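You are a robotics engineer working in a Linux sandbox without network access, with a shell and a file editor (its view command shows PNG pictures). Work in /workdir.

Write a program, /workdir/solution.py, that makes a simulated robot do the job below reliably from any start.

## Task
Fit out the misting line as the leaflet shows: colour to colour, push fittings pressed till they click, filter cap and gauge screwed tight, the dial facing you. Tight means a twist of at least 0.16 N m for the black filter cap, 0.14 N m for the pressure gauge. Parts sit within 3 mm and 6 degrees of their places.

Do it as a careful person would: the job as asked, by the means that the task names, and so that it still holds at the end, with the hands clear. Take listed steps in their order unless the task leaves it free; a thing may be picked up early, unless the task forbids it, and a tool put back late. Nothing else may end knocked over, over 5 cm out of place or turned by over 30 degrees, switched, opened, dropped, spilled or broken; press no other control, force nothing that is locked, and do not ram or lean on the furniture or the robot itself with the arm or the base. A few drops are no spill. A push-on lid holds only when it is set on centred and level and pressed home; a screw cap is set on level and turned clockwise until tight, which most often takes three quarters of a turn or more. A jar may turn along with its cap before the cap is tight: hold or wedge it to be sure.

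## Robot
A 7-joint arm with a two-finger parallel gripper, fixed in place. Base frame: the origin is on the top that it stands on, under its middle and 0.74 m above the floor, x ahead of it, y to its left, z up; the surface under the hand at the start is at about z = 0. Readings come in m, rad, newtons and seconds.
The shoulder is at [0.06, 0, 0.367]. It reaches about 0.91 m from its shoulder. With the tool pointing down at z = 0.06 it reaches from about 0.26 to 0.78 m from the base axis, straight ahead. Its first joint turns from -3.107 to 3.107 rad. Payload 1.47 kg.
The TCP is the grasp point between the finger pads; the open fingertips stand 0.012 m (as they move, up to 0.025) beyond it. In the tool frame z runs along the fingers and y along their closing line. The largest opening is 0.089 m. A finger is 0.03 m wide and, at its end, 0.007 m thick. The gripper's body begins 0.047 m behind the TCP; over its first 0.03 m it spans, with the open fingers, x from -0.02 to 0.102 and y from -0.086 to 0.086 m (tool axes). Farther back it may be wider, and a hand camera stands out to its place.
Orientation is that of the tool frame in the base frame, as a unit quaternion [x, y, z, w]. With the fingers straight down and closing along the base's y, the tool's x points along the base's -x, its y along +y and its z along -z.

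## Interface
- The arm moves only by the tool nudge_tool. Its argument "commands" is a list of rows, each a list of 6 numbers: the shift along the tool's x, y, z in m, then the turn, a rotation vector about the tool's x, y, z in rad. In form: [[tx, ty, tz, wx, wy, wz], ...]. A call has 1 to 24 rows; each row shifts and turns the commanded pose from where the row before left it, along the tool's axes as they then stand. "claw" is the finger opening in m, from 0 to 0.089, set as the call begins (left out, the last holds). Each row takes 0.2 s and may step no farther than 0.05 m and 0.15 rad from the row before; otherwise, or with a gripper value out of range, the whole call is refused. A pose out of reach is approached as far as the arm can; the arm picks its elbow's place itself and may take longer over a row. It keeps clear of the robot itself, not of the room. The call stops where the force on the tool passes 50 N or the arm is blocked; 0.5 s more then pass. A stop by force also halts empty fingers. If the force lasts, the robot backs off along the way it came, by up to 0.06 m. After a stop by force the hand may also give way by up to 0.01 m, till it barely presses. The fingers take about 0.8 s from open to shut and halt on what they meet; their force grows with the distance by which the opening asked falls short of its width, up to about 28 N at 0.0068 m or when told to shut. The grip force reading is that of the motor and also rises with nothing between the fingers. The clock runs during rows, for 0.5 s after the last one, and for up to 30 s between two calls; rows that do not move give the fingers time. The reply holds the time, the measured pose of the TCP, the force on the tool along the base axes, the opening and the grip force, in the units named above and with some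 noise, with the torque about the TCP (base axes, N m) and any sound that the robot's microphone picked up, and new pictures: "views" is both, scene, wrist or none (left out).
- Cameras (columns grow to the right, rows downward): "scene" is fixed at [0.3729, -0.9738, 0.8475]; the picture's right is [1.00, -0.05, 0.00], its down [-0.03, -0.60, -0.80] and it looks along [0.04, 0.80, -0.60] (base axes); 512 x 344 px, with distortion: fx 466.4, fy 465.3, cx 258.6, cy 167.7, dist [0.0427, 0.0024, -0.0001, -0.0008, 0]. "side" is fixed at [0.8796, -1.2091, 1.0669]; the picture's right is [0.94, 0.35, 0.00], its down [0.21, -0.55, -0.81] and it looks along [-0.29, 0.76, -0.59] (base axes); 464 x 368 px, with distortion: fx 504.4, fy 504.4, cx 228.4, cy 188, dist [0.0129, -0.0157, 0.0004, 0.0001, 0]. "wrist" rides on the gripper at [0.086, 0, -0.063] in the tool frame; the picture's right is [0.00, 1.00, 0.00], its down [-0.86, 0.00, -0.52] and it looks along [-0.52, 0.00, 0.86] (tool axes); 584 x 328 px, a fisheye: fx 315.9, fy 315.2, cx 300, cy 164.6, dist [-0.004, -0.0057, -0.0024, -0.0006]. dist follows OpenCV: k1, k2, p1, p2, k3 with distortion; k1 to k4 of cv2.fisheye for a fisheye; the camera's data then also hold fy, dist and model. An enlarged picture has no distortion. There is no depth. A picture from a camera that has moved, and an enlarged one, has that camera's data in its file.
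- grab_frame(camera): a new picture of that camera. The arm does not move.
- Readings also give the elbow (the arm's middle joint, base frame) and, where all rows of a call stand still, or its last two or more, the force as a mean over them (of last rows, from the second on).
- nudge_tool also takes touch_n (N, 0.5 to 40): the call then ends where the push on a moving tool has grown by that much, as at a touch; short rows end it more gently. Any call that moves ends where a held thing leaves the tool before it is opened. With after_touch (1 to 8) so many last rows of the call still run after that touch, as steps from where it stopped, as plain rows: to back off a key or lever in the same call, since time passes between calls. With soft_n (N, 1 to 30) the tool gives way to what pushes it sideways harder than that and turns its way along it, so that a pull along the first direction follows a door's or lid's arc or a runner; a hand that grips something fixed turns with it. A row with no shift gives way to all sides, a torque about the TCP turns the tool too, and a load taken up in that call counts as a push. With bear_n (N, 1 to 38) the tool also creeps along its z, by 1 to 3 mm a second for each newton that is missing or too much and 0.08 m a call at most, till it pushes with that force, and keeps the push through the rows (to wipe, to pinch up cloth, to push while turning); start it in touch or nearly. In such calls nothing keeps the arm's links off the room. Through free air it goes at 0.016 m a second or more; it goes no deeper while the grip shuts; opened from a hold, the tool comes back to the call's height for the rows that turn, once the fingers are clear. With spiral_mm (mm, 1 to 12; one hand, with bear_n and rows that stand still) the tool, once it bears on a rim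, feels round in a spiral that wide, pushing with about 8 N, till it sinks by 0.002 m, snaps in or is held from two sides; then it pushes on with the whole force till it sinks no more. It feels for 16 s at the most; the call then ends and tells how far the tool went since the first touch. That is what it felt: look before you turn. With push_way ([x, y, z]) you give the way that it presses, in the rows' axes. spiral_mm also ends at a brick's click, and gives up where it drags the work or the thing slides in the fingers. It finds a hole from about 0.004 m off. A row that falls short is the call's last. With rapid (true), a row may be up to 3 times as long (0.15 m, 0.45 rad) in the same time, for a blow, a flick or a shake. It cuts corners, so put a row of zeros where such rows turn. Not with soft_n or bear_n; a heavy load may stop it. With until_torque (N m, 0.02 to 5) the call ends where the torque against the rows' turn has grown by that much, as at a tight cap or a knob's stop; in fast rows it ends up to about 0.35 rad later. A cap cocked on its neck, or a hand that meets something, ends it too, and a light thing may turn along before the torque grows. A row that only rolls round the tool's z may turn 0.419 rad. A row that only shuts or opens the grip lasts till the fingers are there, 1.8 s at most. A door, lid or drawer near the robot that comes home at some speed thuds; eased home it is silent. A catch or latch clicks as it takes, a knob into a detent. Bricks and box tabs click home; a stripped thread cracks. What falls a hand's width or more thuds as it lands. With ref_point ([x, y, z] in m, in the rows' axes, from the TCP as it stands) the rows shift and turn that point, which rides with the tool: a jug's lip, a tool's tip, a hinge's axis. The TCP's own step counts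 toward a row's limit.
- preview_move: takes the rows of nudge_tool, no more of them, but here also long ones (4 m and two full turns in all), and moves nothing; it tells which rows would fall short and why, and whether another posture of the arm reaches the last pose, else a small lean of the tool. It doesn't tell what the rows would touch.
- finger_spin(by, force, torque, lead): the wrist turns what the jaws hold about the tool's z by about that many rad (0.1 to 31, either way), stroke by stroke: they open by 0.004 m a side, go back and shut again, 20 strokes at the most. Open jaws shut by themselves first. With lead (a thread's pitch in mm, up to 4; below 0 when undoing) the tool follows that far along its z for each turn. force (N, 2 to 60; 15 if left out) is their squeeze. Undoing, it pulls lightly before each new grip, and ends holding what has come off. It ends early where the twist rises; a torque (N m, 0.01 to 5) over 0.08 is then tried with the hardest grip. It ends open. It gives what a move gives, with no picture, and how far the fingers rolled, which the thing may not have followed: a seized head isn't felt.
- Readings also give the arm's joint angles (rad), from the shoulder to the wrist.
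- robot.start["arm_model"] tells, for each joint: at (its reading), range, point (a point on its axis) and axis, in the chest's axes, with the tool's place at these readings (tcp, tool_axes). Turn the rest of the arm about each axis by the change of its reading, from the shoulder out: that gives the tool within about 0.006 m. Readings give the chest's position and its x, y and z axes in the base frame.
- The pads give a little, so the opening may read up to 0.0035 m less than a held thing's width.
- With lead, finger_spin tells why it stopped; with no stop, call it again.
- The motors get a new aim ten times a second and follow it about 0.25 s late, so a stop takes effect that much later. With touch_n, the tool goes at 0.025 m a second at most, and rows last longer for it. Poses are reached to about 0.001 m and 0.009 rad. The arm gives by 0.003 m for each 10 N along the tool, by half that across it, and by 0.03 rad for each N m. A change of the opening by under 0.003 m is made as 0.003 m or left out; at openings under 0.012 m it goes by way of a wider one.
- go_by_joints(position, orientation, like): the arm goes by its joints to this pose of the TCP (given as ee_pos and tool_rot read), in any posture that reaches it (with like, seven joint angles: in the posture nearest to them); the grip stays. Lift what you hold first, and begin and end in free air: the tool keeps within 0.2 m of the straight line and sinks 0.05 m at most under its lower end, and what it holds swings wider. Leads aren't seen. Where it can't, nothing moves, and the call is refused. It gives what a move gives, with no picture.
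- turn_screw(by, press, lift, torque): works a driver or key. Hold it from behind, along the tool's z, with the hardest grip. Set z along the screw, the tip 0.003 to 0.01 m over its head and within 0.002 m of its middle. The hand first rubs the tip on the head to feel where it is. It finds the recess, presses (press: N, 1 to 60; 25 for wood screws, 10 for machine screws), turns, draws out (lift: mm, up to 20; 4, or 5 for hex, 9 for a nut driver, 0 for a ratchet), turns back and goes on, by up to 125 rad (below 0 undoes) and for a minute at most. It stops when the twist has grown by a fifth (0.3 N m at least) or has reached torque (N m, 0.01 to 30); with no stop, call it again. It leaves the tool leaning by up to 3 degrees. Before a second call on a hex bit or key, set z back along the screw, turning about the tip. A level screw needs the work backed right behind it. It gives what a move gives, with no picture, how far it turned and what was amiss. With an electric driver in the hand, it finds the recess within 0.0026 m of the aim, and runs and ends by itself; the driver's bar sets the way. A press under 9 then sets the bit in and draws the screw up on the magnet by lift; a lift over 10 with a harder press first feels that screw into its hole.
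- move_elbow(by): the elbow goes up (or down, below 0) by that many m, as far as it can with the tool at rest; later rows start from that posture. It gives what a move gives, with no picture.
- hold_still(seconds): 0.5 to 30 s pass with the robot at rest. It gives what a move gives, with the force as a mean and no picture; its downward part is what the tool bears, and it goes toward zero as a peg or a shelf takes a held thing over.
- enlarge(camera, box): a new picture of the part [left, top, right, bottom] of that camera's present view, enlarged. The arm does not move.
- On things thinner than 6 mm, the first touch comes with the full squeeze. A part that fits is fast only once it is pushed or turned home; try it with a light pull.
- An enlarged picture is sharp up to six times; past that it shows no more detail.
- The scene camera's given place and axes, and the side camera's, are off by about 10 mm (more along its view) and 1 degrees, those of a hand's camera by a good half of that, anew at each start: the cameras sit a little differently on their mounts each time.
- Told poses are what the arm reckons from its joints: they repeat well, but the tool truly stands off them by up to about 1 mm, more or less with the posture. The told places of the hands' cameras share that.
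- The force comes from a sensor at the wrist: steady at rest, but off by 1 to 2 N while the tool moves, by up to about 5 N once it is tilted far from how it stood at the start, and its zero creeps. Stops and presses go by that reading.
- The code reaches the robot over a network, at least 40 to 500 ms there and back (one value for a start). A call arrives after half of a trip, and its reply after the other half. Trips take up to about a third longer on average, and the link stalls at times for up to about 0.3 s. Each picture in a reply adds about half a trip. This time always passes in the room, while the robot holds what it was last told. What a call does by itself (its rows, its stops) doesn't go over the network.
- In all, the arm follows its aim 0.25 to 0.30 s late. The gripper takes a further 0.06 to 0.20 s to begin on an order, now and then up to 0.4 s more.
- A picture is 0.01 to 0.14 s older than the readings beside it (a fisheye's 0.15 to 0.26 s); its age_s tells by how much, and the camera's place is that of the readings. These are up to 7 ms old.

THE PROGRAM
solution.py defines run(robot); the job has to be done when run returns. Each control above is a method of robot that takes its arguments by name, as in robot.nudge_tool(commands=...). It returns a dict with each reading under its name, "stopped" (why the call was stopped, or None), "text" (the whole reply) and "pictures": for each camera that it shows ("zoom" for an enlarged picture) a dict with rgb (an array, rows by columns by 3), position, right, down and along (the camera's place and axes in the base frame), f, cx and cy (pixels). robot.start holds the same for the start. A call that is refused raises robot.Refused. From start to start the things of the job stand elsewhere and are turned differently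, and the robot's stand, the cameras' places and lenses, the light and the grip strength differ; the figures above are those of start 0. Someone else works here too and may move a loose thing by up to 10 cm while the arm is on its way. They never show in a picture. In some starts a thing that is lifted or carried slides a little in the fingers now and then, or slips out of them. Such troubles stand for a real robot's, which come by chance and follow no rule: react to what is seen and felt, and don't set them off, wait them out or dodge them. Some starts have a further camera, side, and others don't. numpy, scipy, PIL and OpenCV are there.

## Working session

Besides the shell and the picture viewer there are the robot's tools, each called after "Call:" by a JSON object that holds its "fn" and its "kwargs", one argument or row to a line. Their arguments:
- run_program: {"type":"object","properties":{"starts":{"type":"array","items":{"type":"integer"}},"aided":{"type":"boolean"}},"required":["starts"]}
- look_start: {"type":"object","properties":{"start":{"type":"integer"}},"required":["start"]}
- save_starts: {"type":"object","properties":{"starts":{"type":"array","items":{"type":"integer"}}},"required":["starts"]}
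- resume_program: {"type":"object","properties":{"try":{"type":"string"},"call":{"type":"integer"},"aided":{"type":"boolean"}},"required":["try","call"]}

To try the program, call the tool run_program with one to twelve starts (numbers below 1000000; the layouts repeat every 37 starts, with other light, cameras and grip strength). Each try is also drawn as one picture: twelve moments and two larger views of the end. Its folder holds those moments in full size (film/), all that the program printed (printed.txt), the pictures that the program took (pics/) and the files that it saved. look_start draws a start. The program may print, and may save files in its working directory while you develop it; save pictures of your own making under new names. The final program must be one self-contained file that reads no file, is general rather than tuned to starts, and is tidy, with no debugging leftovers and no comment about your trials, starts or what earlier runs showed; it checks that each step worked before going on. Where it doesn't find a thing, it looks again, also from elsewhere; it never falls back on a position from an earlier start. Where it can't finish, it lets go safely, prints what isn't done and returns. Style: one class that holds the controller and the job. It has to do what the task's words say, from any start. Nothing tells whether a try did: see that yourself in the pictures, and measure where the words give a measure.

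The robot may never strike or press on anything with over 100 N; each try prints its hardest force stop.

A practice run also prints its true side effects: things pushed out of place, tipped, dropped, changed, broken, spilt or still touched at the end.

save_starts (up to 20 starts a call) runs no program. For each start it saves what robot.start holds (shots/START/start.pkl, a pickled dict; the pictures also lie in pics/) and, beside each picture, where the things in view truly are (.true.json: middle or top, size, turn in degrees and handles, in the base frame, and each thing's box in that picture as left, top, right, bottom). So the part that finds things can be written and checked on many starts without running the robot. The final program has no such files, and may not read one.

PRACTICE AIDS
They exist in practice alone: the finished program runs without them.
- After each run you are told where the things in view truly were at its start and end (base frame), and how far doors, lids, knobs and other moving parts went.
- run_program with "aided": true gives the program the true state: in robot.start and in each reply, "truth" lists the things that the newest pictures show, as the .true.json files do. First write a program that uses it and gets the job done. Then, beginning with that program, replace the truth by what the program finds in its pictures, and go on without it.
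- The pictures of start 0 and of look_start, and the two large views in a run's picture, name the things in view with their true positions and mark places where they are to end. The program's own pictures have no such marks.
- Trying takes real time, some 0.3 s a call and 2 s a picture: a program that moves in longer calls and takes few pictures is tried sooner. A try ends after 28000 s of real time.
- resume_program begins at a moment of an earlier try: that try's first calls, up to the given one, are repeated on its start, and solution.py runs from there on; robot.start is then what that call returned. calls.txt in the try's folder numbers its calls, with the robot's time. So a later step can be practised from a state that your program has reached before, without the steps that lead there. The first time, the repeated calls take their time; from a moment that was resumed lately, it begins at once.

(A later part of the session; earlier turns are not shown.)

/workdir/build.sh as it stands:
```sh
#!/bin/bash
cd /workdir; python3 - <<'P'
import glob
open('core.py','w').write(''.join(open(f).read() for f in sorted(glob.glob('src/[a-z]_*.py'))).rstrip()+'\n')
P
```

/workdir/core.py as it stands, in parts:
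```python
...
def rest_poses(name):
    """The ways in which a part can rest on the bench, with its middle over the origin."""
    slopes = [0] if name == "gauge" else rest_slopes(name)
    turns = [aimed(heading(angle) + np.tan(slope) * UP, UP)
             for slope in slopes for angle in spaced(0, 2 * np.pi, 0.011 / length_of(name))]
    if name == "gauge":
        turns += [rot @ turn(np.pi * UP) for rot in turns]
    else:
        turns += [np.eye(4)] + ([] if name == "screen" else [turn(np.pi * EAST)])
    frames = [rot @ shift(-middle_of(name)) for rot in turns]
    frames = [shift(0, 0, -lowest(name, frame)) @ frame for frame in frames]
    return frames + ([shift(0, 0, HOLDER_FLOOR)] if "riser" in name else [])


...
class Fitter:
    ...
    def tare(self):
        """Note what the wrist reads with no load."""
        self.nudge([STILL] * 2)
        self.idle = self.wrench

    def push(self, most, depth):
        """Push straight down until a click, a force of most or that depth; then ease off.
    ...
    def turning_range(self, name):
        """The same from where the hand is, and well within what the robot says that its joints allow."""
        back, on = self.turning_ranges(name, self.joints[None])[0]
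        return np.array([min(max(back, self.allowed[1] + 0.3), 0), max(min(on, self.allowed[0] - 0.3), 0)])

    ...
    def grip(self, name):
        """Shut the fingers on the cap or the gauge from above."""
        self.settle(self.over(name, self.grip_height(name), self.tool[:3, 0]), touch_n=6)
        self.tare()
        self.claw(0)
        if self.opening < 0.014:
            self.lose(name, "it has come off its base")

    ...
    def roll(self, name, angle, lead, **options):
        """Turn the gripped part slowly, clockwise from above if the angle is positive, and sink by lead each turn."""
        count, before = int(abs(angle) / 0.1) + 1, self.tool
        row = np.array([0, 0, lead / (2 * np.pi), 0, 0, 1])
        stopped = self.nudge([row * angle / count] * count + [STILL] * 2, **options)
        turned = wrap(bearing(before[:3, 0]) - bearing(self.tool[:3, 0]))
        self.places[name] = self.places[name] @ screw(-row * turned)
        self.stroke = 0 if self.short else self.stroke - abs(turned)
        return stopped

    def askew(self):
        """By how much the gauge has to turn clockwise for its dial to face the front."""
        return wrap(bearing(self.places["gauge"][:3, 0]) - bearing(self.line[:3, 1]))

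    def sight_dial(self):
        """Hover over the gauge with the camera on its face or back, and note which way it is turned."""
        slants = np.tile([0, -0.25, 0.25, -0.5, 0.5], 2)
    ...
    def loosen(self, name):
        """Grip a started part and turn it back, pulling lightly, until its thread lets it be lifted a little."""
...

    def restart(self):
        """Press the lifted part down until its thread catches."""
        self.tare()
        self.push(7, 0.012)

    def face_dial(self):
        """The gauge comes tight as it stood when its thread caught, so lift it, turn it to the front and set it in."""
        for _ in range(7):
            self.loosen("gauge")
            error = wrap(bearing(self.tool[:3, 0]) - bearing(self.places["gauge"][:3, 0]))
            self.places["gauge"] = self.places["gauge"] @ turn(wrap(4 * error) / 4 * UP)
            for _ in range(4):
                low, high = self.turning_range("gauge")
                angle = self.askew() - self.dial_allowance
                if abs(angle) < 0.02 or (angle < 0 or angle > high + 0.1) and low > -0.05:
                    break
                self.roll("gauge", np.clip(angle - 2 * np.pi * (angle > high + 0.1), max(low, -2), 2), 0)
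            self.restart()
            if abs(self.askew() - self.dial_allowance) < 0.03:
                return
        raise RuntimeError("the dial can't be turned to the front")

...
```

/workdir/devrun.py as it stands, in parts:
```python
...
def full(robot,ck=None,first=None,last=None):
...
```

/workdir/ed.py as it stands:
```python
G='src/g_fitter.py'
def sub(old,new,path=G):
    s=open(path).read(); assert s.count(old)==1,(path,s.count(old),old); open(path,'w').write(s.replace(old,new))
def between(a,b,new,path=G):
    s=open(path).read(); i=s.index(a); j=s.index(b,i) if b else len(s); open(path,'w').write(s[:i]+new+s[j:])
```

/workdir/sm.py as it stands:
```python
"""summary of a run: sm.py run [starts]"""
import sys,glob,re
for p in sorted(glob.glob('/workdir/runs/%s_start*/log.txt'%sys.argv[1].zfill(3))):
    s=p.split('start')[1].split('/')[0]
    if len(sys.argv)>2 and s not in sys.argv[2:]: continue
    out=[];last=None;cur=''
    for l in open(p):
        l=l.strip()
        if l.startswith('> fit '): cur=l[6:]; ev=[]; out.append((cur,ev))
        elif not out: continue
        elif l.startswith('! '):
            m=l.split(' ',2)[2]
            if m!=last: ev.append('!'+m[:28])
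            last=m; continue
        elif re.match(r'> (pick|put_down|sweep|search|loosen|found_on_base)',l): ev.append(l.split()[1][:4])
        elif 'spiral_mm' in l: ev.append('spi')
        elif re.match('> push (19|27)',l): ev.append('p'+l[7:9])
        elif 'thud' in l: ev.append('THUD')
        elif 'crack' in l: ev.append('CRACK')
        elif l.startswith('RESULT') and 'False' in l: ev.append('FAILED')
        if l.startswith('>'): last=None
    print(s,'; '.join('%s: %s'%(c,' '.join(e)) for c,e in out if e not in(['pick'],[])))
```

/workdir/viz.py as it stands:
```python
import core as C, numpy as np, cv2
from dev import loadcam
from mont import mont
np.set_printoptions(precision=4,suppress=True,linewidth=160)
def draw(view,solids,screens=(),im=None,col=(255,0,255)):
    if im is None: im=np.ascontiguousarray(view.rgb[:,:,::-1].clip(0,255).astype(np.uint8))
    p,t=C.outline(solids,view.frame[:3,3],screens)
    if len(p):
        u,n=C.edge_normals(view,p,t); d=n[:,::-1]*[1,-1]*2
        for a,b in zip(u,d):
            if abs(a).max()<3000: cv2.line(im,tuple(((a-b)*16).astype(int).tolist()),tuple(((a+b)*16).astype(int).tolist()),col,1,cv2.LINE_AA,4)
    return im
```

Call:
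{"fn": "resume_program", "kwargs": {
  "try": "032_start2",
  "call": 602,
  "aided": true
}}

```text
start 2: the program ran to its end; ended at 2500 s after 871 calls; force stops 0; side effects: none; picture: runs/034_start2/film.png
truly, at the start (base frame, m): filter screen middle [0.288, 0.173, 0.033], turned 47.0 degrees; black filter cap middle [0.139, -0.161, 0.016], turned 76.0 degrees; pressure gauge middle [0.143, -0.5, 0.01], turned -137.0 degrees; red tap knob middle [0.422, 0.06, 0.013], turned -6.0 degrees; white bung middle [0.325, 0.064, 0.013], turned -180.0 degrees; blue riser middle [0.342, -0.15, 0.046], turned -94.0 degrees; yellow riser middle [0.339, -0.2, 0.056], turned -94.0 degrees; green riser middle [0.346, -0.1, 0.066], turned -94.0 degrees; blue check valve middle [0.111, -0.44, 0.013], turned -16.0 degrees; yellow check valve middle [0.434, -0.524, 0.013], turned 16.0 degrees; green check valve middle [0.431, -0.257, 0.013], turned -41.0 degrees; blue mist nozzle middle [0.282, -0.44, 0.009], turned -147.0 degrees; yellow mist nozzle middle [0.337, -0.348, 0.009], turned 108.0 degrees; green mist nozzle middle [0.214, -0.428, 0.009], turned 154.0 degrees; misting leaflet middle [0.582, -0.15, 0.133], turned -90.0 degrees; riser holder middle [0.339, -0.19, 0.011], turned -94.0 degrees
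truly, at the end (base frame, m): filter screen middle [0.233, 0.015, 0.055], turned -87.0 degrees; black filter cap middle [0.233, 0.015, 0.079], turned -155.0 degrees; pressure gauge middle [0.233, -0.115, 0.089], turned -89.0 degrees; red tap knob middle [0.422, 0.06, 0.013], turned -6.0 degrees; white bung middle [0.325, 0.064, 0.013], turned -180.0 degrees; blue riser middle [0.342, -0.15, 0.046], turned -94.0 degrees; yellow riser middle [0.339, -0.2, 0.056], turned -94.0 degrees; green riser middle [0.346, -0.1, 0.066], turned -94.0 degrees; blue check valve middle [0.111, -0.44, 0.013], turned -16.0 degrees; yellow check valve middle [0.434, -0.524, 0.013], turned 16.0 degrees; green check valve middle [0.431, -0.257, 0.013], turned -41.0 degrees; blue mist nozzle middle [0.282, -0.44, 0.009], turned -147.0 degrees; yellow mist nozzle middle [0.337, -0.348, 0.009], turned 108.0 degrees; green mist nozzle middle [0.214, -0.428, 0.009], turned 154.0 degrees; riser holder middle [0.339, -0.19, 0.011], turned -94.0 degrees; bung holder middle [0.198, 0.15, 0.01], turned -90.0 degrees
  entry 3.7
4.0 -> 3.3 -87.0
  entry -3.5
-4.0 -> -3.8 -94.0
  entry 8.1
8.0 -> 7.6 -82.0
  entry -1.1
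-1.1 -> -1.5 -91.0
  entry 1.2
1.1 -> 0.8 -89.0
```

```bash
cd /workdir && python3 - <<'P'
from ed import *
sub('''    def restart(self):
        """Press the lifted part down until its thread catches."""
        self.tare()
        self.push(7, 0.012)
''','''    def restart(self, name):
        """Press the lifted part down until its thread catches, and go on to a first stroke with the same grip."""
        self.tare()
        self.push(7, 0.012)
        self.stroke = min(self.turning_range(name)[1], np.pi / 2)
''')
sub('''            self.restart()
            if abs(self.askew()''','''            self.restart("gauge")
            if abs(self.askew()''')
sub('''        try:
            if name == "gauge":
                self.face_dial()
            elif self.wound:
                self.loosen(name)
                self.restart()
            self.wound, self.stroke, torque, careful, snug = False, 0, 0, 0, 0
''','''        try:
            self.stroke = 0
            if name == "gauge":
                self.face_dial()
            elif self.wound:
                self.loosen(name)
                self.restart(name)
            self.wound, torque, careful, snug = False, 0, 0, 0
''')
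P
./build.sh; python3 -c "import core"; cat > solution.py <<'P'
import sys; sys.path.insert(0,'/workdir')
from devrun import *
def run(robot): full(robot)
P
```

```text
(no output)
```

Call:
{"fn": "run_program", "kwargs": {
  "starts": [5,15,4,3,6,13,14,16,18],
  "aided": true
}}

```text
start 5: the program ran to its end; ended at 2129 s after 1360 calls; force stops 0; side effects: none; picture: runs/035_start5/film.png
truly, at the start (base frame, m): filter screen middle [0.438, 0.163, 0.033], turned 164.0 degrees; black filter cap middle [0.392, 0.006, 0.016], turned 17.0 degrees; pressure gauge middle [0.455, -0.197, 0.01], turned -141.0 degrees; red tap knob middle [0.333, 0.178, 0.013], turned -125.0 degrees; white bung middle [0.136, -0.177, 0.013], turned -72.0 degrees; blue riser middle [0.335, -0.205, 0.046], turned -83.0 degrees; yellow riser middle [0.34, -0.255, 0.056], turned -83.0 degrees; green riser middle [0.329, -0.155, 0.066], turned -83.0 degrees; blue check valve middle [0.336, -0.579, 0.013], turned -5.0 degrees; yellow check valve middle [0.352, -0.083, 0.013], turned 77.0 degrees; green check valve middle [0.087, -0.446, 0.013], turned -124.0 degrees; blue mist nozzle middle [0.211, -0.431, 0.009], turned -138.0 degrees; yellow mist nozzle middle [0.305, -0.518, 0.009], turned -170.0 degrees; green mist nozzle middle [0.179, -0.608, 0.009], turned -15.0 degrees; misting leaflet middle [0.582, -0.15, 0.133], turned -90.0 degrees; riser holder middle [0.339, -0.245, 0.011], turned -84.0 degrees
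truly, at the end (base frame, m): filter screen middle [0.233, 0.016, 0.055], turned 32.0 degrees; black filter cap middle [0.233, 0.015, 0.079], turned -43.0 degrees; pressure gauge middle [0.233, -0.115, 0.089], turned -90.0 degrees; red tap knob middle [0.233, -0.05, 0.071], turned 4.0 degrees; white bung middle [0.233, -0.34, 0.068], turned 109.0 degrees; blue riser middle [0.233, -0.18, 0.09], turned -97.0 degrees; yellow riser middle [0.233, -0.235, 0.1], turned -99.0 degrees; green riser middle [0.233, -0.29, 0.11], turned -113.0 degrees; blue check valve middle [0.233, -0.18, 0.135], turned 80.0 degrees; yellow check valve middle [0.233, -0.235, 0.155], turned -2.0 degrees; green check valve middle [0.233, -0.29, 0.175], turned -65.0 degrees; blue mist nozzle middle [0.233, -0.18, 0.16], turned 45.0 degrees; yellow mist nozzle middle [0.233, -0.235, 0.18], turned 166.0 degrees; green mist nozzle middle [0.233, -0.29, 0.2], turned -117.0 degrees; riser holder middle [0.339, -0.245, 0.011], turned -84.0 degrees
gauge: its dial doesn't face the front
The misting line is fitted out.
real 2526 robot 2330 calls 1355

start 15: the program ran to its end; ended at 1905 s after 1167 calls; force stops 0; side effects: none; picture: runs/035_start15/film.png
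truly, at the start (base frame, m): filter screen middle [0.351, -0.183, 0.033], turned 29.0 degrees; black filter cap middle [0.174, -0.145, 0.016], turned 154.0 degrees; pressure gauge middle [0.202, -0.457, 0.01], turned -104.0 degrees; red tap knob middle [0.377, 0.005, 0.013], turned -127.0 degrees; white bung middle [0.205, -0.021, 0.013], turned -167.0 degrees; blue riser middle [0.421, -0.125, 0.046], turned -87.0 degrees; yellow riser middle [0.424, -0.175, 0.056], turned -87.0 degrees; green riser middle [0.418, -0.075, 0.066], turned -87.0 degrees; blue check valve middle [0.425, -0.441, 0.013], turned -30.0 degrees; yellow check valve middle [0.102, -0.187, 0.013], turned 65.0 degrees; green check valve middle [0.386, -0.315, 0.013], turned 116.0 degrees; blue mist nozzle middle [0.304, -0.486, 0.009], turned -97.0 degrees; yellow mist nozzle middle [0.37, -0.423, 0.009], turned 68.0 degrees; green mist nozzle middle [0.068, -0.254, 0.009], turned 57.0 degrees; misting leaflet middle [0.6, -0.077, 0.133], turned -96.0 degrees; riser holder middle [0.423, -0.165, 0.011], turned -87.0 degrees
truly, at the end (base frame, m): filter screen middle [0.282, 0.016, 0.055], turned 59.0 degrees; black filter cap middle [0.283, 0.015, 0.079], turned 154.0 degrees; pressure gauge middle [0.283, -0.115, 0.089], turned -90.0 degrees; red tap knob middle [0.283, -0.05, 0.071], turned 113.0 degrees; white bung middle [0.283, -0.34, 0.067], turned -93.0 degrees; blue riser middle [0.283, -0.18, 0.09], turned -117.0 degrees; yellow riser middle [0.283, -0.235, 0.1], turned -117.0 degrees; green riser middle [0.283, -0.29, 0.11], turned -133.0 degrees; blue check valve middle [0.283, -0.18, 0.135], turned -2.0 degrees; yellow check valve middle [0.283, -0.235, 0.155], turned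 -2.0 degrees; green check valve middle [0.283, -0.29, 0.175], turned -120.0 degrees; blue mist nozzle middle [0.283, -0.18, 0.16], turned 44.0 degrees; yellow mist nozzle middle [0.283, -0.235, 0.18], turned -165.0 degrees; green mist nozzle middle [0.283, -0.29, 0.2], turned -165.0 degrees; riser holder middle [0.423, -0.165, 0.011], turned -87.0 degrees
The misting line is fitted out.
real 2275 robot 2059 calls 1166

start 4: the program ran to its end; ended at 1870 s after 1227 calls; force stops 1, the hardest at 50 N; side effects: none; picture: runs/035_start4/film.png
truly, at the start (base frame, m): filter screen middle [0.253, -0.126, 0.033], turned -72.0 degrees; black filter cap middle [0.349, 0.152, 0.016], turned 25.0 degrees; pressure gauge middle [0.506, 0.114, 0.01], turned 54.0 degrees; red tap knob middle [0.214, 0.223, 0.013], turned 90.0 degrees; white bung middle [0.304, 0.28, 0.013], turned -140.0 degrees; blue riser middle [0.438, 0.064, 0.046], turned -44.0 degrees; yellow riser middle [0.474, 0.029, 0.056], turned -44.0 degrees; green riser middle [0.402, 0.098, 0.066], turned -44.0 degrees; blue check valve middle [0.703, -0.15, 0.013], turned 35.0 degrees; yellow check valve middle [0.577, 0.035, 0.013], turned 157.0 degrees; green check valve middle [0.611, -0.088, 0.013], turned -137.0 degrees; blue mist nozzle middle [0.401, -0.151, 0.009], turned 116.0 degrees; yellow mist nozzle middle [0.663, -0.38, 0.009], turned -32.0 degrees; green mist nozzle middle [0.455, -0.265, 0.009], turned -34.0 degrees
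truly, at the end (base frame, m): filter screen middle [0.26, 0.069, 0.055], turned 3.0 degrees; black filter cap middle [0.26, 0.069, 0.079], turned -66.0 degrees; pressure gauge middle [0.352, -0.023, 0.089], turned -45.0 degrees; red tap knob middle [0.306, 0.023, 0.071], turned 15.0 degrees; white bung middle [0.511, -0.182, 0.068], turned 145.0 degrees; blue riser middle [0.398, -0.069, 0.09], turned -73.0 degrees; yellow riser middle [0.437, -0.107, 0.1], turned -59.0 degrees; green riser middle [0.476, -0.146, 0.11], turned -77.0 degrees; blue check valve middle [0.398, -0.069, 0.135], turned 60.0 degrees; yellow check valve middle [0.437, -0.107, 0.155], turned 35.0 degrees; green check valve middle [0.476, -0.146, 0.175], turned -89.0 degrees; blue mist nozzle middle [0.398, -0.069, 0.16], turned -123.0 degrees; yellow mist nozzle middle [0.437, -0.107, 0.18], turned 163.0 degrees; green mist nozzle middle [0.476, -0.146, 0.2], turned -105.0 degrees; riser holder middle [0.467, 0.036, 0.011], turned -44.0 degrees
yellow nozzle: it has slipped out of the fingers
The misting line is fitted out.
real 2321 robot 2106 calls 1226

start 3: the program ran to its end; ended at 2030 s after 1196 calls; force stops 1, the hardest at 50 N; side effects: none; picture: runs/035_start3/film.png
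truly, at the start (base frame, m): filter screen middle [0.43, 0.07, 0.033], turned -124.0 degrees; black filter cap middle [0.165, -0.177, 0.016], turned 97.0 degrees; pressure gauge middle [0.493, -0.198, 0.01], turned -128.0 degrees; red tap knob middle [0.399, 0.005, 0.013], turned 8.0 degrees; white bung middle [0.495, -0.028, 0.013], turned 35.0 degrees; blue riser middle [0.384, -0.138, 0.046], turned -84.0 degrees; yellow riser middle [0.389, -0.188, 0.056], turned -84.0 degrees; green riser middle [0.379, -0.089, 0.066], turned -84.0 degrees; blue check valve middle [0.565, -0.411, 0.013], turned -117.0 degrees; yellow check valve middle [0.469, -0.469, 0.013], turned -169.0 degrees; green check valve middle [0.436, -0.406, 0.013], turned -114.0 degrees; blue mist nozzle middle [0.352, -0.443, 0.009], turned 165.0 degrees; yellow mist nozzle middle [0.187, -0.445, 0.009], turned -124.0 degrees; green mist nozzle middle [0.136, -0.3, 0.009], turned 133.0 degrees; misting leaflet middle [0.632, -0.15, 0.133], turned -90.0 degrees; riser holder middle [0.388, -0.178, 0.011], turned -84.0 degrees
truly, at the end (base frame, m): filter screen middle [0.283, 0.015, 0.055], turned 55.0 degrees; black filter cap middle [0.283, 0.015, 0.079], turned 128.0 degrees; pressure gauge middle [0.283, -0.115, 0.089], turned -90.0 degrees; red tap knob middle [0.283, -0.05, 0.071], turned -67.0 degrees; white bung middle [0.283, -0.34, 0.068], turned -9.0 degrees; blue riser middle [0.283, -0.18, 0.09], turned -100.0 degrees; yellow riser middle [0.283, -0.235, 0.1], turned -98.0 degrees; green riser middle [0.283, -0.29, 0.11], turned -115.0 degrees; blue check valve middle [0.283, -0.18, 0.135], turned -165.0 degrees; yellow check valve middle [0.283, -0.235, 0.155], turned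 -2.0 degrees; green check valve middle [0.283, -0.29, 0.175], turned -18.0 degrees; blue mist nozzle middle [0.283, -0.18, 0.16], turned 44.0 degrees; yellow mist nozzle middle [0.283, -0.235, 0.18], turned 179.0 degrees; green mist nozzle middle [0.283, -0.29, 0.2], turned 180.0 degrees; riser holder middle [0.388, -0.178, 0.011], turned -84.0 degrees
The misting line is fitted out.
real 2310 robot 2135 calls 1195

start 6: the program ran to its end; ended at 1980 s after 1225 calls; force stops 0; side effects: none; picture: runs/035_start6/film.png
truly, at the start (base frame, m): filter screen middle [0.251, 0.441, 0.033], turned 134.0 degrees; black filter cap middle [0.336, 0.212, 0.016], turned 114.0 degrees; pressure gauge middle [0.453, 0.155, 0.01], turned 51.0 degrees; red tap knob middle [0.178, 0.272, 0.013], turned 172.0 degrees; white bung middle [0.408, 0.348, 0.013], turned -109.0 degrees; blue riser middle [0.495, 0.063, 0.046], turned -34.0 degrees; yellow riser middle [0.536, 0.035, 0.056], turned -34.0 degrees; green riser middle [0.454, 0.091, 0.066], turned -34.0 degrees; blue check valve middle [0.554, -0.153, 0.013], turned 94.0 degrees; yellow check valve middle [0.675, -0.145, 0.013], turned 64.0 degrees; green check valve middle [0.319, -0.049, 0.013], turned 120.0 degrees; blue mist nozzle middle [0.507, -0.192, 0.009], turned 133.0 degrees; yellow mist nozzle middle [0.403, -0.149, 0.009], turned 50.0 degrees; green mist nozzle middle [0.588, -0.243, 0.009], turned -14.0 degrees; riser holder middle [0.528, 0.04, 0.011], turned -34.0 degrees; misting leaflet middle [0.62, 0.198, 0.133], turned -45.0 degrees
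truly, at the end (base frame, m): filter screen middle [0.261, 0.14, 0.055], turned 105.0 degrees; black filter cap middle [0.26, 0.14, 0.079], turned 144.0 degrees; pressure gauge middle [0.352, 0.048, 0.089], turned -45.0 degrees; red tap knob middle [0.306, 0.094, 0.071], turned 94.0 degrees; white bung middle [0.511, -0.111, 0.068], turned -169.0 degrees; blue riser middle [0.398, 0.002, 0.09], turned -49.0 degrees; yellow riser middle [0.437, -0.037, 0.1], turned -50.0 degrees; green riser middle [0.476, -0.076, 0.11], turned -65.0 degrees; blue check valve middle [0.398, 0.002, 0.135], turned 149.0 degrees; yellow check valve middle [0.437, -0.037, 0.155], turned 40.0 degrees; green check valve middle [0.476, -0.076, 0.175], turned -90.0 degrees; blue mist nozzle middle [0.398, 0.002, 0.16], turned 116.0 degrees; yellow mist nozzle middle [0.437, -0.037, 0.18], turned -135.0 degrees; green mist nozzle middle [0.476, -0.076, 0.2], turned -90.0 degrees; riser holder middle [0.528, 0.04, 0.011], turned -34.0 degrees; misting leaflet middle [0.62, 0.198, 0.133], turned -45.0 degrees
The misting line is fitted out.
real 2352 robot 2128 calls 1221

start 13: the program ran to its end; ended at 2253 s after 1196 calls; force stops 0; side effects: none; picture: runs/035_start13/film.png
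truly, at the start (base frame, m): filter screen middle [0.432, 0.223, 0.033], turned 121.0 degrees; black filter cap middle [0.264, 0.291, 0.016], turned -79.0 degrees; pressure gauge middle [0.356, 0.155, 0.01], turned -87.0 degrees; red tap knob middle [0.228, 0.212, 0.013], turned 77.0 degrees; white bung middle [0.403, 0.079, 0.013], turned 21.0 degrees; blue riser middle [0.49, 0.094, 0.046], turned -45.0 degrees; yellow riser middle [0.525, 0.059, 0.056], turned -45.0 degrees; green riser middle [0.455, 0.129, 0.066], turned -45.0 degrees; blue check valve middle [0.654, -0.177, 0.013], turned 74.0 degrees; yellow check valve middle [0.79, -0.216, 0.013], turned 46.0 degrees; green check valve middle [0.671, -0.266, 0.013], turned 142.0 degrees; blue mist nozzle middle [0.502, -0.016, 0.009], turned 146.0 degrees; yellow mist nozzle middle [0.643, -0.061, 0.009], turned -176.0 degrees; green mist nozzle middle [0.4, -0.129, 0.009], turned -82.0 degrees; riser holder middle [0.518, 0.066, 0.011], turned -45.0 degrees; misting leaflet middle [0.679, 0.189, 0.133], turned -46.0 degrees
truly, at the end (base frame, m): filter screen middle [0.296, 0.104, 0.055], turned 106.0 degrees; black filter cap middle [0.296, 0.105, 0.079], turned -49.0 degrees; pressure gauge middle [0.387, 0.013, 0.089], turned -46.0 degrees; red tap knob middle [0.342, 0.059, 0.071], turned 3.0 degrees; white bung middle [0.547, -0.146, 0.067], turned -9.0 degrees; blue riser middle [0.433, -0.033, 0.09], turned -60.0 degrees; yellow riser middle [0.472, -0.072, 0.1], turned -60.0 degrees; green riser middle [0.511, -0.111, 0.11], turned -75.0 degrees; blue check valve middle [0.433, -0.033, 0.135], turned 43.0 degrees; yellow check valve middle [0.472, -0.072, 0.155], turned 43.0 degrees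; green check valve middle [0.511, -0.111, 0.175], turned -73.0 degrees; blue mist nozzle middle [0.433, -0.033, 0.16], turned -147.0 degrees; yellow mist nozzle middle [0.472, -0.072, 0.18], turned -135.0 degrees; green mist nozzle middle [0.511, -0.111, 0.2], turned -90.0 degrees; riser holder middle [0.518, 0.066, 0.011], turned -45.0 degrees; misting leaflet middle [0.679, 0.189, 0.133], turned -46.0 degrees
The misting line is fitted out.
real 2593 robot 2341 calls 1196

start 14: the program ran to its end; ended at 2105 s after 1168 calls; force stops 0; side effects: none; picture: runs/035_start14/film.png
truly, at the start (base frame, m): filter screen middle [0.083, 0.306, 0.033], turned 164.0 degrees; black filter cap middle [0.306, 0.319, 0.016], turned -122.0 degrees; pressure gauge middle [0.415, -0.163, 0.01], turned 116.0 degrees; red tap knob middle [0.389, 0.092, 0.013], turned 89.0 degrees; white bung middle [0.32, 0.007, 0.013], turned -135.0 degrees; blue riser middle [0.418, 0.165, 0.046], turned -45.0 degrees; yellow riser middle [0.454, 0.13, 0.056], turned -45.0 degrees; green riser middle [0.383, 0.2, 0.066], turned -45.0 degrees; blue check valve middle [0.475, 0.21, 0.013], turned 16.0 degrees; yellow check valve middle [0.578, -0.319, 0.013], turned -171.0 degrees; green check valve middle [0.72, -0.063, 0.013], turned -49.0 degrees; blue mist nozzle middle [0.608, 0.098, 0.009], turned -19.0 degrees; yellow mist nozzle middle [0.593, 0.044, 0.009], turned 68.0 degrees; green mist nozzle middle [0.61, -0.075, 0.009], turned -140.0 degrees; riser holder middle [0.447, 0.137, 0.011], turned -45.0 degrees; misting leaflet middle [0.588, 0.305, 0.133], turned -45.0 degrees
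truly, at the end (base frame, m): filter screen middle [0.224, 0.175, 0.055], turned 134.0 degrees; black filter cap middle [0.225, 0.175, 0.079], turned -90.0 degrees; pressure gauge middle [0.317, 0.083, 0.089], turned -45.0 degrees; red tap knob middle [0.271, 0.129, 0.071], turned 15.0 degrees; white bung middle [0.476, -0.076, 0.067], turned -135.0 degrees; blue riser middle [0.363, 0.037, 0.09], turned -59.0 degrees; yellow riser middle [0.402, -0.001, 0.1], turned -60.0 degrees; green riser middle [0.441, -0.04, 0.11], turned -89.0 degrees; blue check valve middle [0.363, 0.037, 0.135], turned 60.0 degrees; yellow check valve middle [0.402, -0.001, 0.155], turned 60.0 degrees; green check valve middle [0.441, -0.04, 0.175], turned 0.0 degrees; blue mist nozzle middle [0.363, 0.037, 0.16], turned 90.0 degrees; yellow mist nozzle middle [0.402, -0.001, 0.18], turned -135.0 degrees; green mist nozzle middle [0.441, -0.04, 0.2], turned -74.0 degrees; riser holder middle [0.447, 0.137, 0.011], turned -45.0 degrees
cap: it is not where it was
The misting line is fitted out.
real 2431 robot 2168 calls 1168

start 16: the program ran to its end; ended at 2046 s after 1286 calls; force stops 0; side effects: none; picture: runs/035_start16/film.png
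truly, at the start (base frame, m): filter screen middle [0.487, 0.423, 0.033], turned 74.0 degrees; black filter cap middle [0.427, 0.258, 0.016], turned -143.0 degrees; pressure gauge middle [0.236, 0.054, 0.01], turned -54.0 degrees; red tap knob middle [0.311, 0.733, 0.013], turned 180.0 degrees; white bung middle [0.398, 0.672, 0.013], turned 34.0 degrees; blue riser middle [0.405, 0.471, 0.046], turned -82.0 degrees; yellow riser middle [0.412, 0.421, 0.056], turned -82.0 degrees; green riser middle [0.398, 0.52, 0.066], turned -82.0 degrees; blue check valve middle [0.507, 0.008, 0.013], turned 102.0 degrees; yellow check valve middle [0.433, 0.086, 0.013], turned 138.0 degrees; green check valve middle [0.202, 0.4, 0.013], turned -14.0 degrees; blue mist nozzle middle [0.354, 0.109, 0.009], turned -149.0 degrees; yellow mist nozzle middle [0.204, 0.311, 0.009], turned -120.0 degrees; green mist nozzle middle [0.368, 0.172, 0.009], turned 70.0 degrees; potted green houseleek middle [0.678, 0.02, 0.05], turned -95.0 degrees; misting leaflet middle [0.624, 0.444, 0.133], turned -89.0 degrees
truly, at the end (base frame, m): filter screen middle [0.283, 0.565, 0.055], turned 105.0 degrees; black filter cap middle [0.283, 0.565, 0.079], turned -112.0 degrees; pressure gauge middle [0.283, 0.435, 0.089], turned -91.0 degrees; red tap knob middle [0.283, 0.5, 0.071], turned 60.0 degrees; white bung middle [0.283, 0.21, 0.068], turned 109.0 degrees; blue riser middle [0.283, 0.37, 0.09], turned -82.0 degrees; yellow riser middle [0.283, 0.315, 0.1], turned -83.0 degrees; green riser middle [0.283, 0.26, 0.11], turned -97.0 degrees; blue check valve middle [0.283, 0.37, 0.135], turned 41.0 degrees; yellow check valve middle [0.283, 0.315, 0.155], turned 65.0 degrees; green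 check valve middle [0.283, 0.26, 0.175], turned -131.0 degrees; blue mist nozzle middle [0.283, 0.37, 0.16], turned -179.0 degrees; yellow mist nozzle middle [0.283, 0.315, 0.18], turned 2.0 degrees; green mist nozzle middle [0.283, 0.26, 0.2], turned -15.0 degrees; riser holder middle [0.41, 0.431, 0.011], turned -82.0 degrees
knob: a pose is out of reach
green valve: the grip has failed
The misting line is fitted out.
real 2412 robot 2172 calls 1284

start 18: the program ran to its end; ended at 1845 s after 1322 calls; force stops 0; side effects: none; picture: runs/035_start18/film.png
truly, at the start (base frame, m): filter screen middle [0.295, 0.077, 0.033], turned 90.0 degrees; black filter cap middle [0.399, -0.178, 0.016], turned -73.0 degrees; pressure gauge middle [0.477, -0.282, 0.01], turned -2.0 degrees; red tap knob middle [0.502, 0.005, 0.013], turned 155.0 degrees; white bung middle [0.419, 0.006, 0.013], turned -68.0 degrees; blue riser middle [0.431, -0.329, 0.046], turned -70.0 degrees; yellow riser middle [0.448, -0.376, 0.056], turned -70.0 degrees; green riser middle [0.413, -0.283, 0.066], turned -69.0 degrees; blue check valve middle [0.449, -0.538, 0.013], turned -150.0 degrees; yellow check valve middle [0.369, -0.563, 0.013], turned -133.0 degrees; green check valve middle [0.1, -0.433, 0.013], turned 121.0 degrees; blue mist nozzle middle [0.35, -0.255, 0.009], turned -90.0 degrees; yellow mist nozzle middle [0.343, -0.386, 0.009], turned 24.0 degrees; green mist nozzle middle [0.438, -0.66, 0.009], turned 37.0 degrees; riser holder middle [0.445, -0.367, 0.011], turned -70.0 degrees; misting leaflet middle [0.632, -0.3, 0.133], turned -90.0 degrees
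truly, at the end (base frame, m): filter screen middle [0.282, -0.135, 0.055], turned 46.0 degrees; black filter cap middle [0.283, -0.135, 0.079], turned -73.0 degrees; pressure gauge middle [0.283, -0.265, 0.089], turned -90.0 degrees; red tap knob middle [0.283, -0.2, 0.071], turned 170.0 degrees; white bung middle [0.283, -0.49, 0.067], turned -142.0 degrees; blue riser middle [0.283, -0.33, 0.09], turned -83.0 degrees; yellow riser middle [0.283, -0.385, 0.1], turned -84.0 degrees; green riser middle [0.283, -0.44, 0.11], turned -95.0 degrees; blue check valve middle [0.283, -0.33, 0.135], turned -1.0 degrees; yellow check valve middle [0.283, -0.385, 0.155], turned -2.0 degrees; green check valve middle [0.283, -0.44, 0.175], turned -151.0 degrees; blue mist nozzle middle [0.283, -0.33, 0.16], turned 167.0 degrees; yellow mist nozzle middle [0.283, -0.385, 0.18], turned 4.0 degrees; green mist nozzle middle [0.283, -0.44, 0.2], turned -178.0 degrees; riser holder middle [0.445, -0.367, 0.011], turned -70.0 degrees
yellow nozzle: there is no room for the fingers
yellow nozzle: it had to be slid out into the open
The misting line is fitted out.
real 2275 robot 2005 calls 1322
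```

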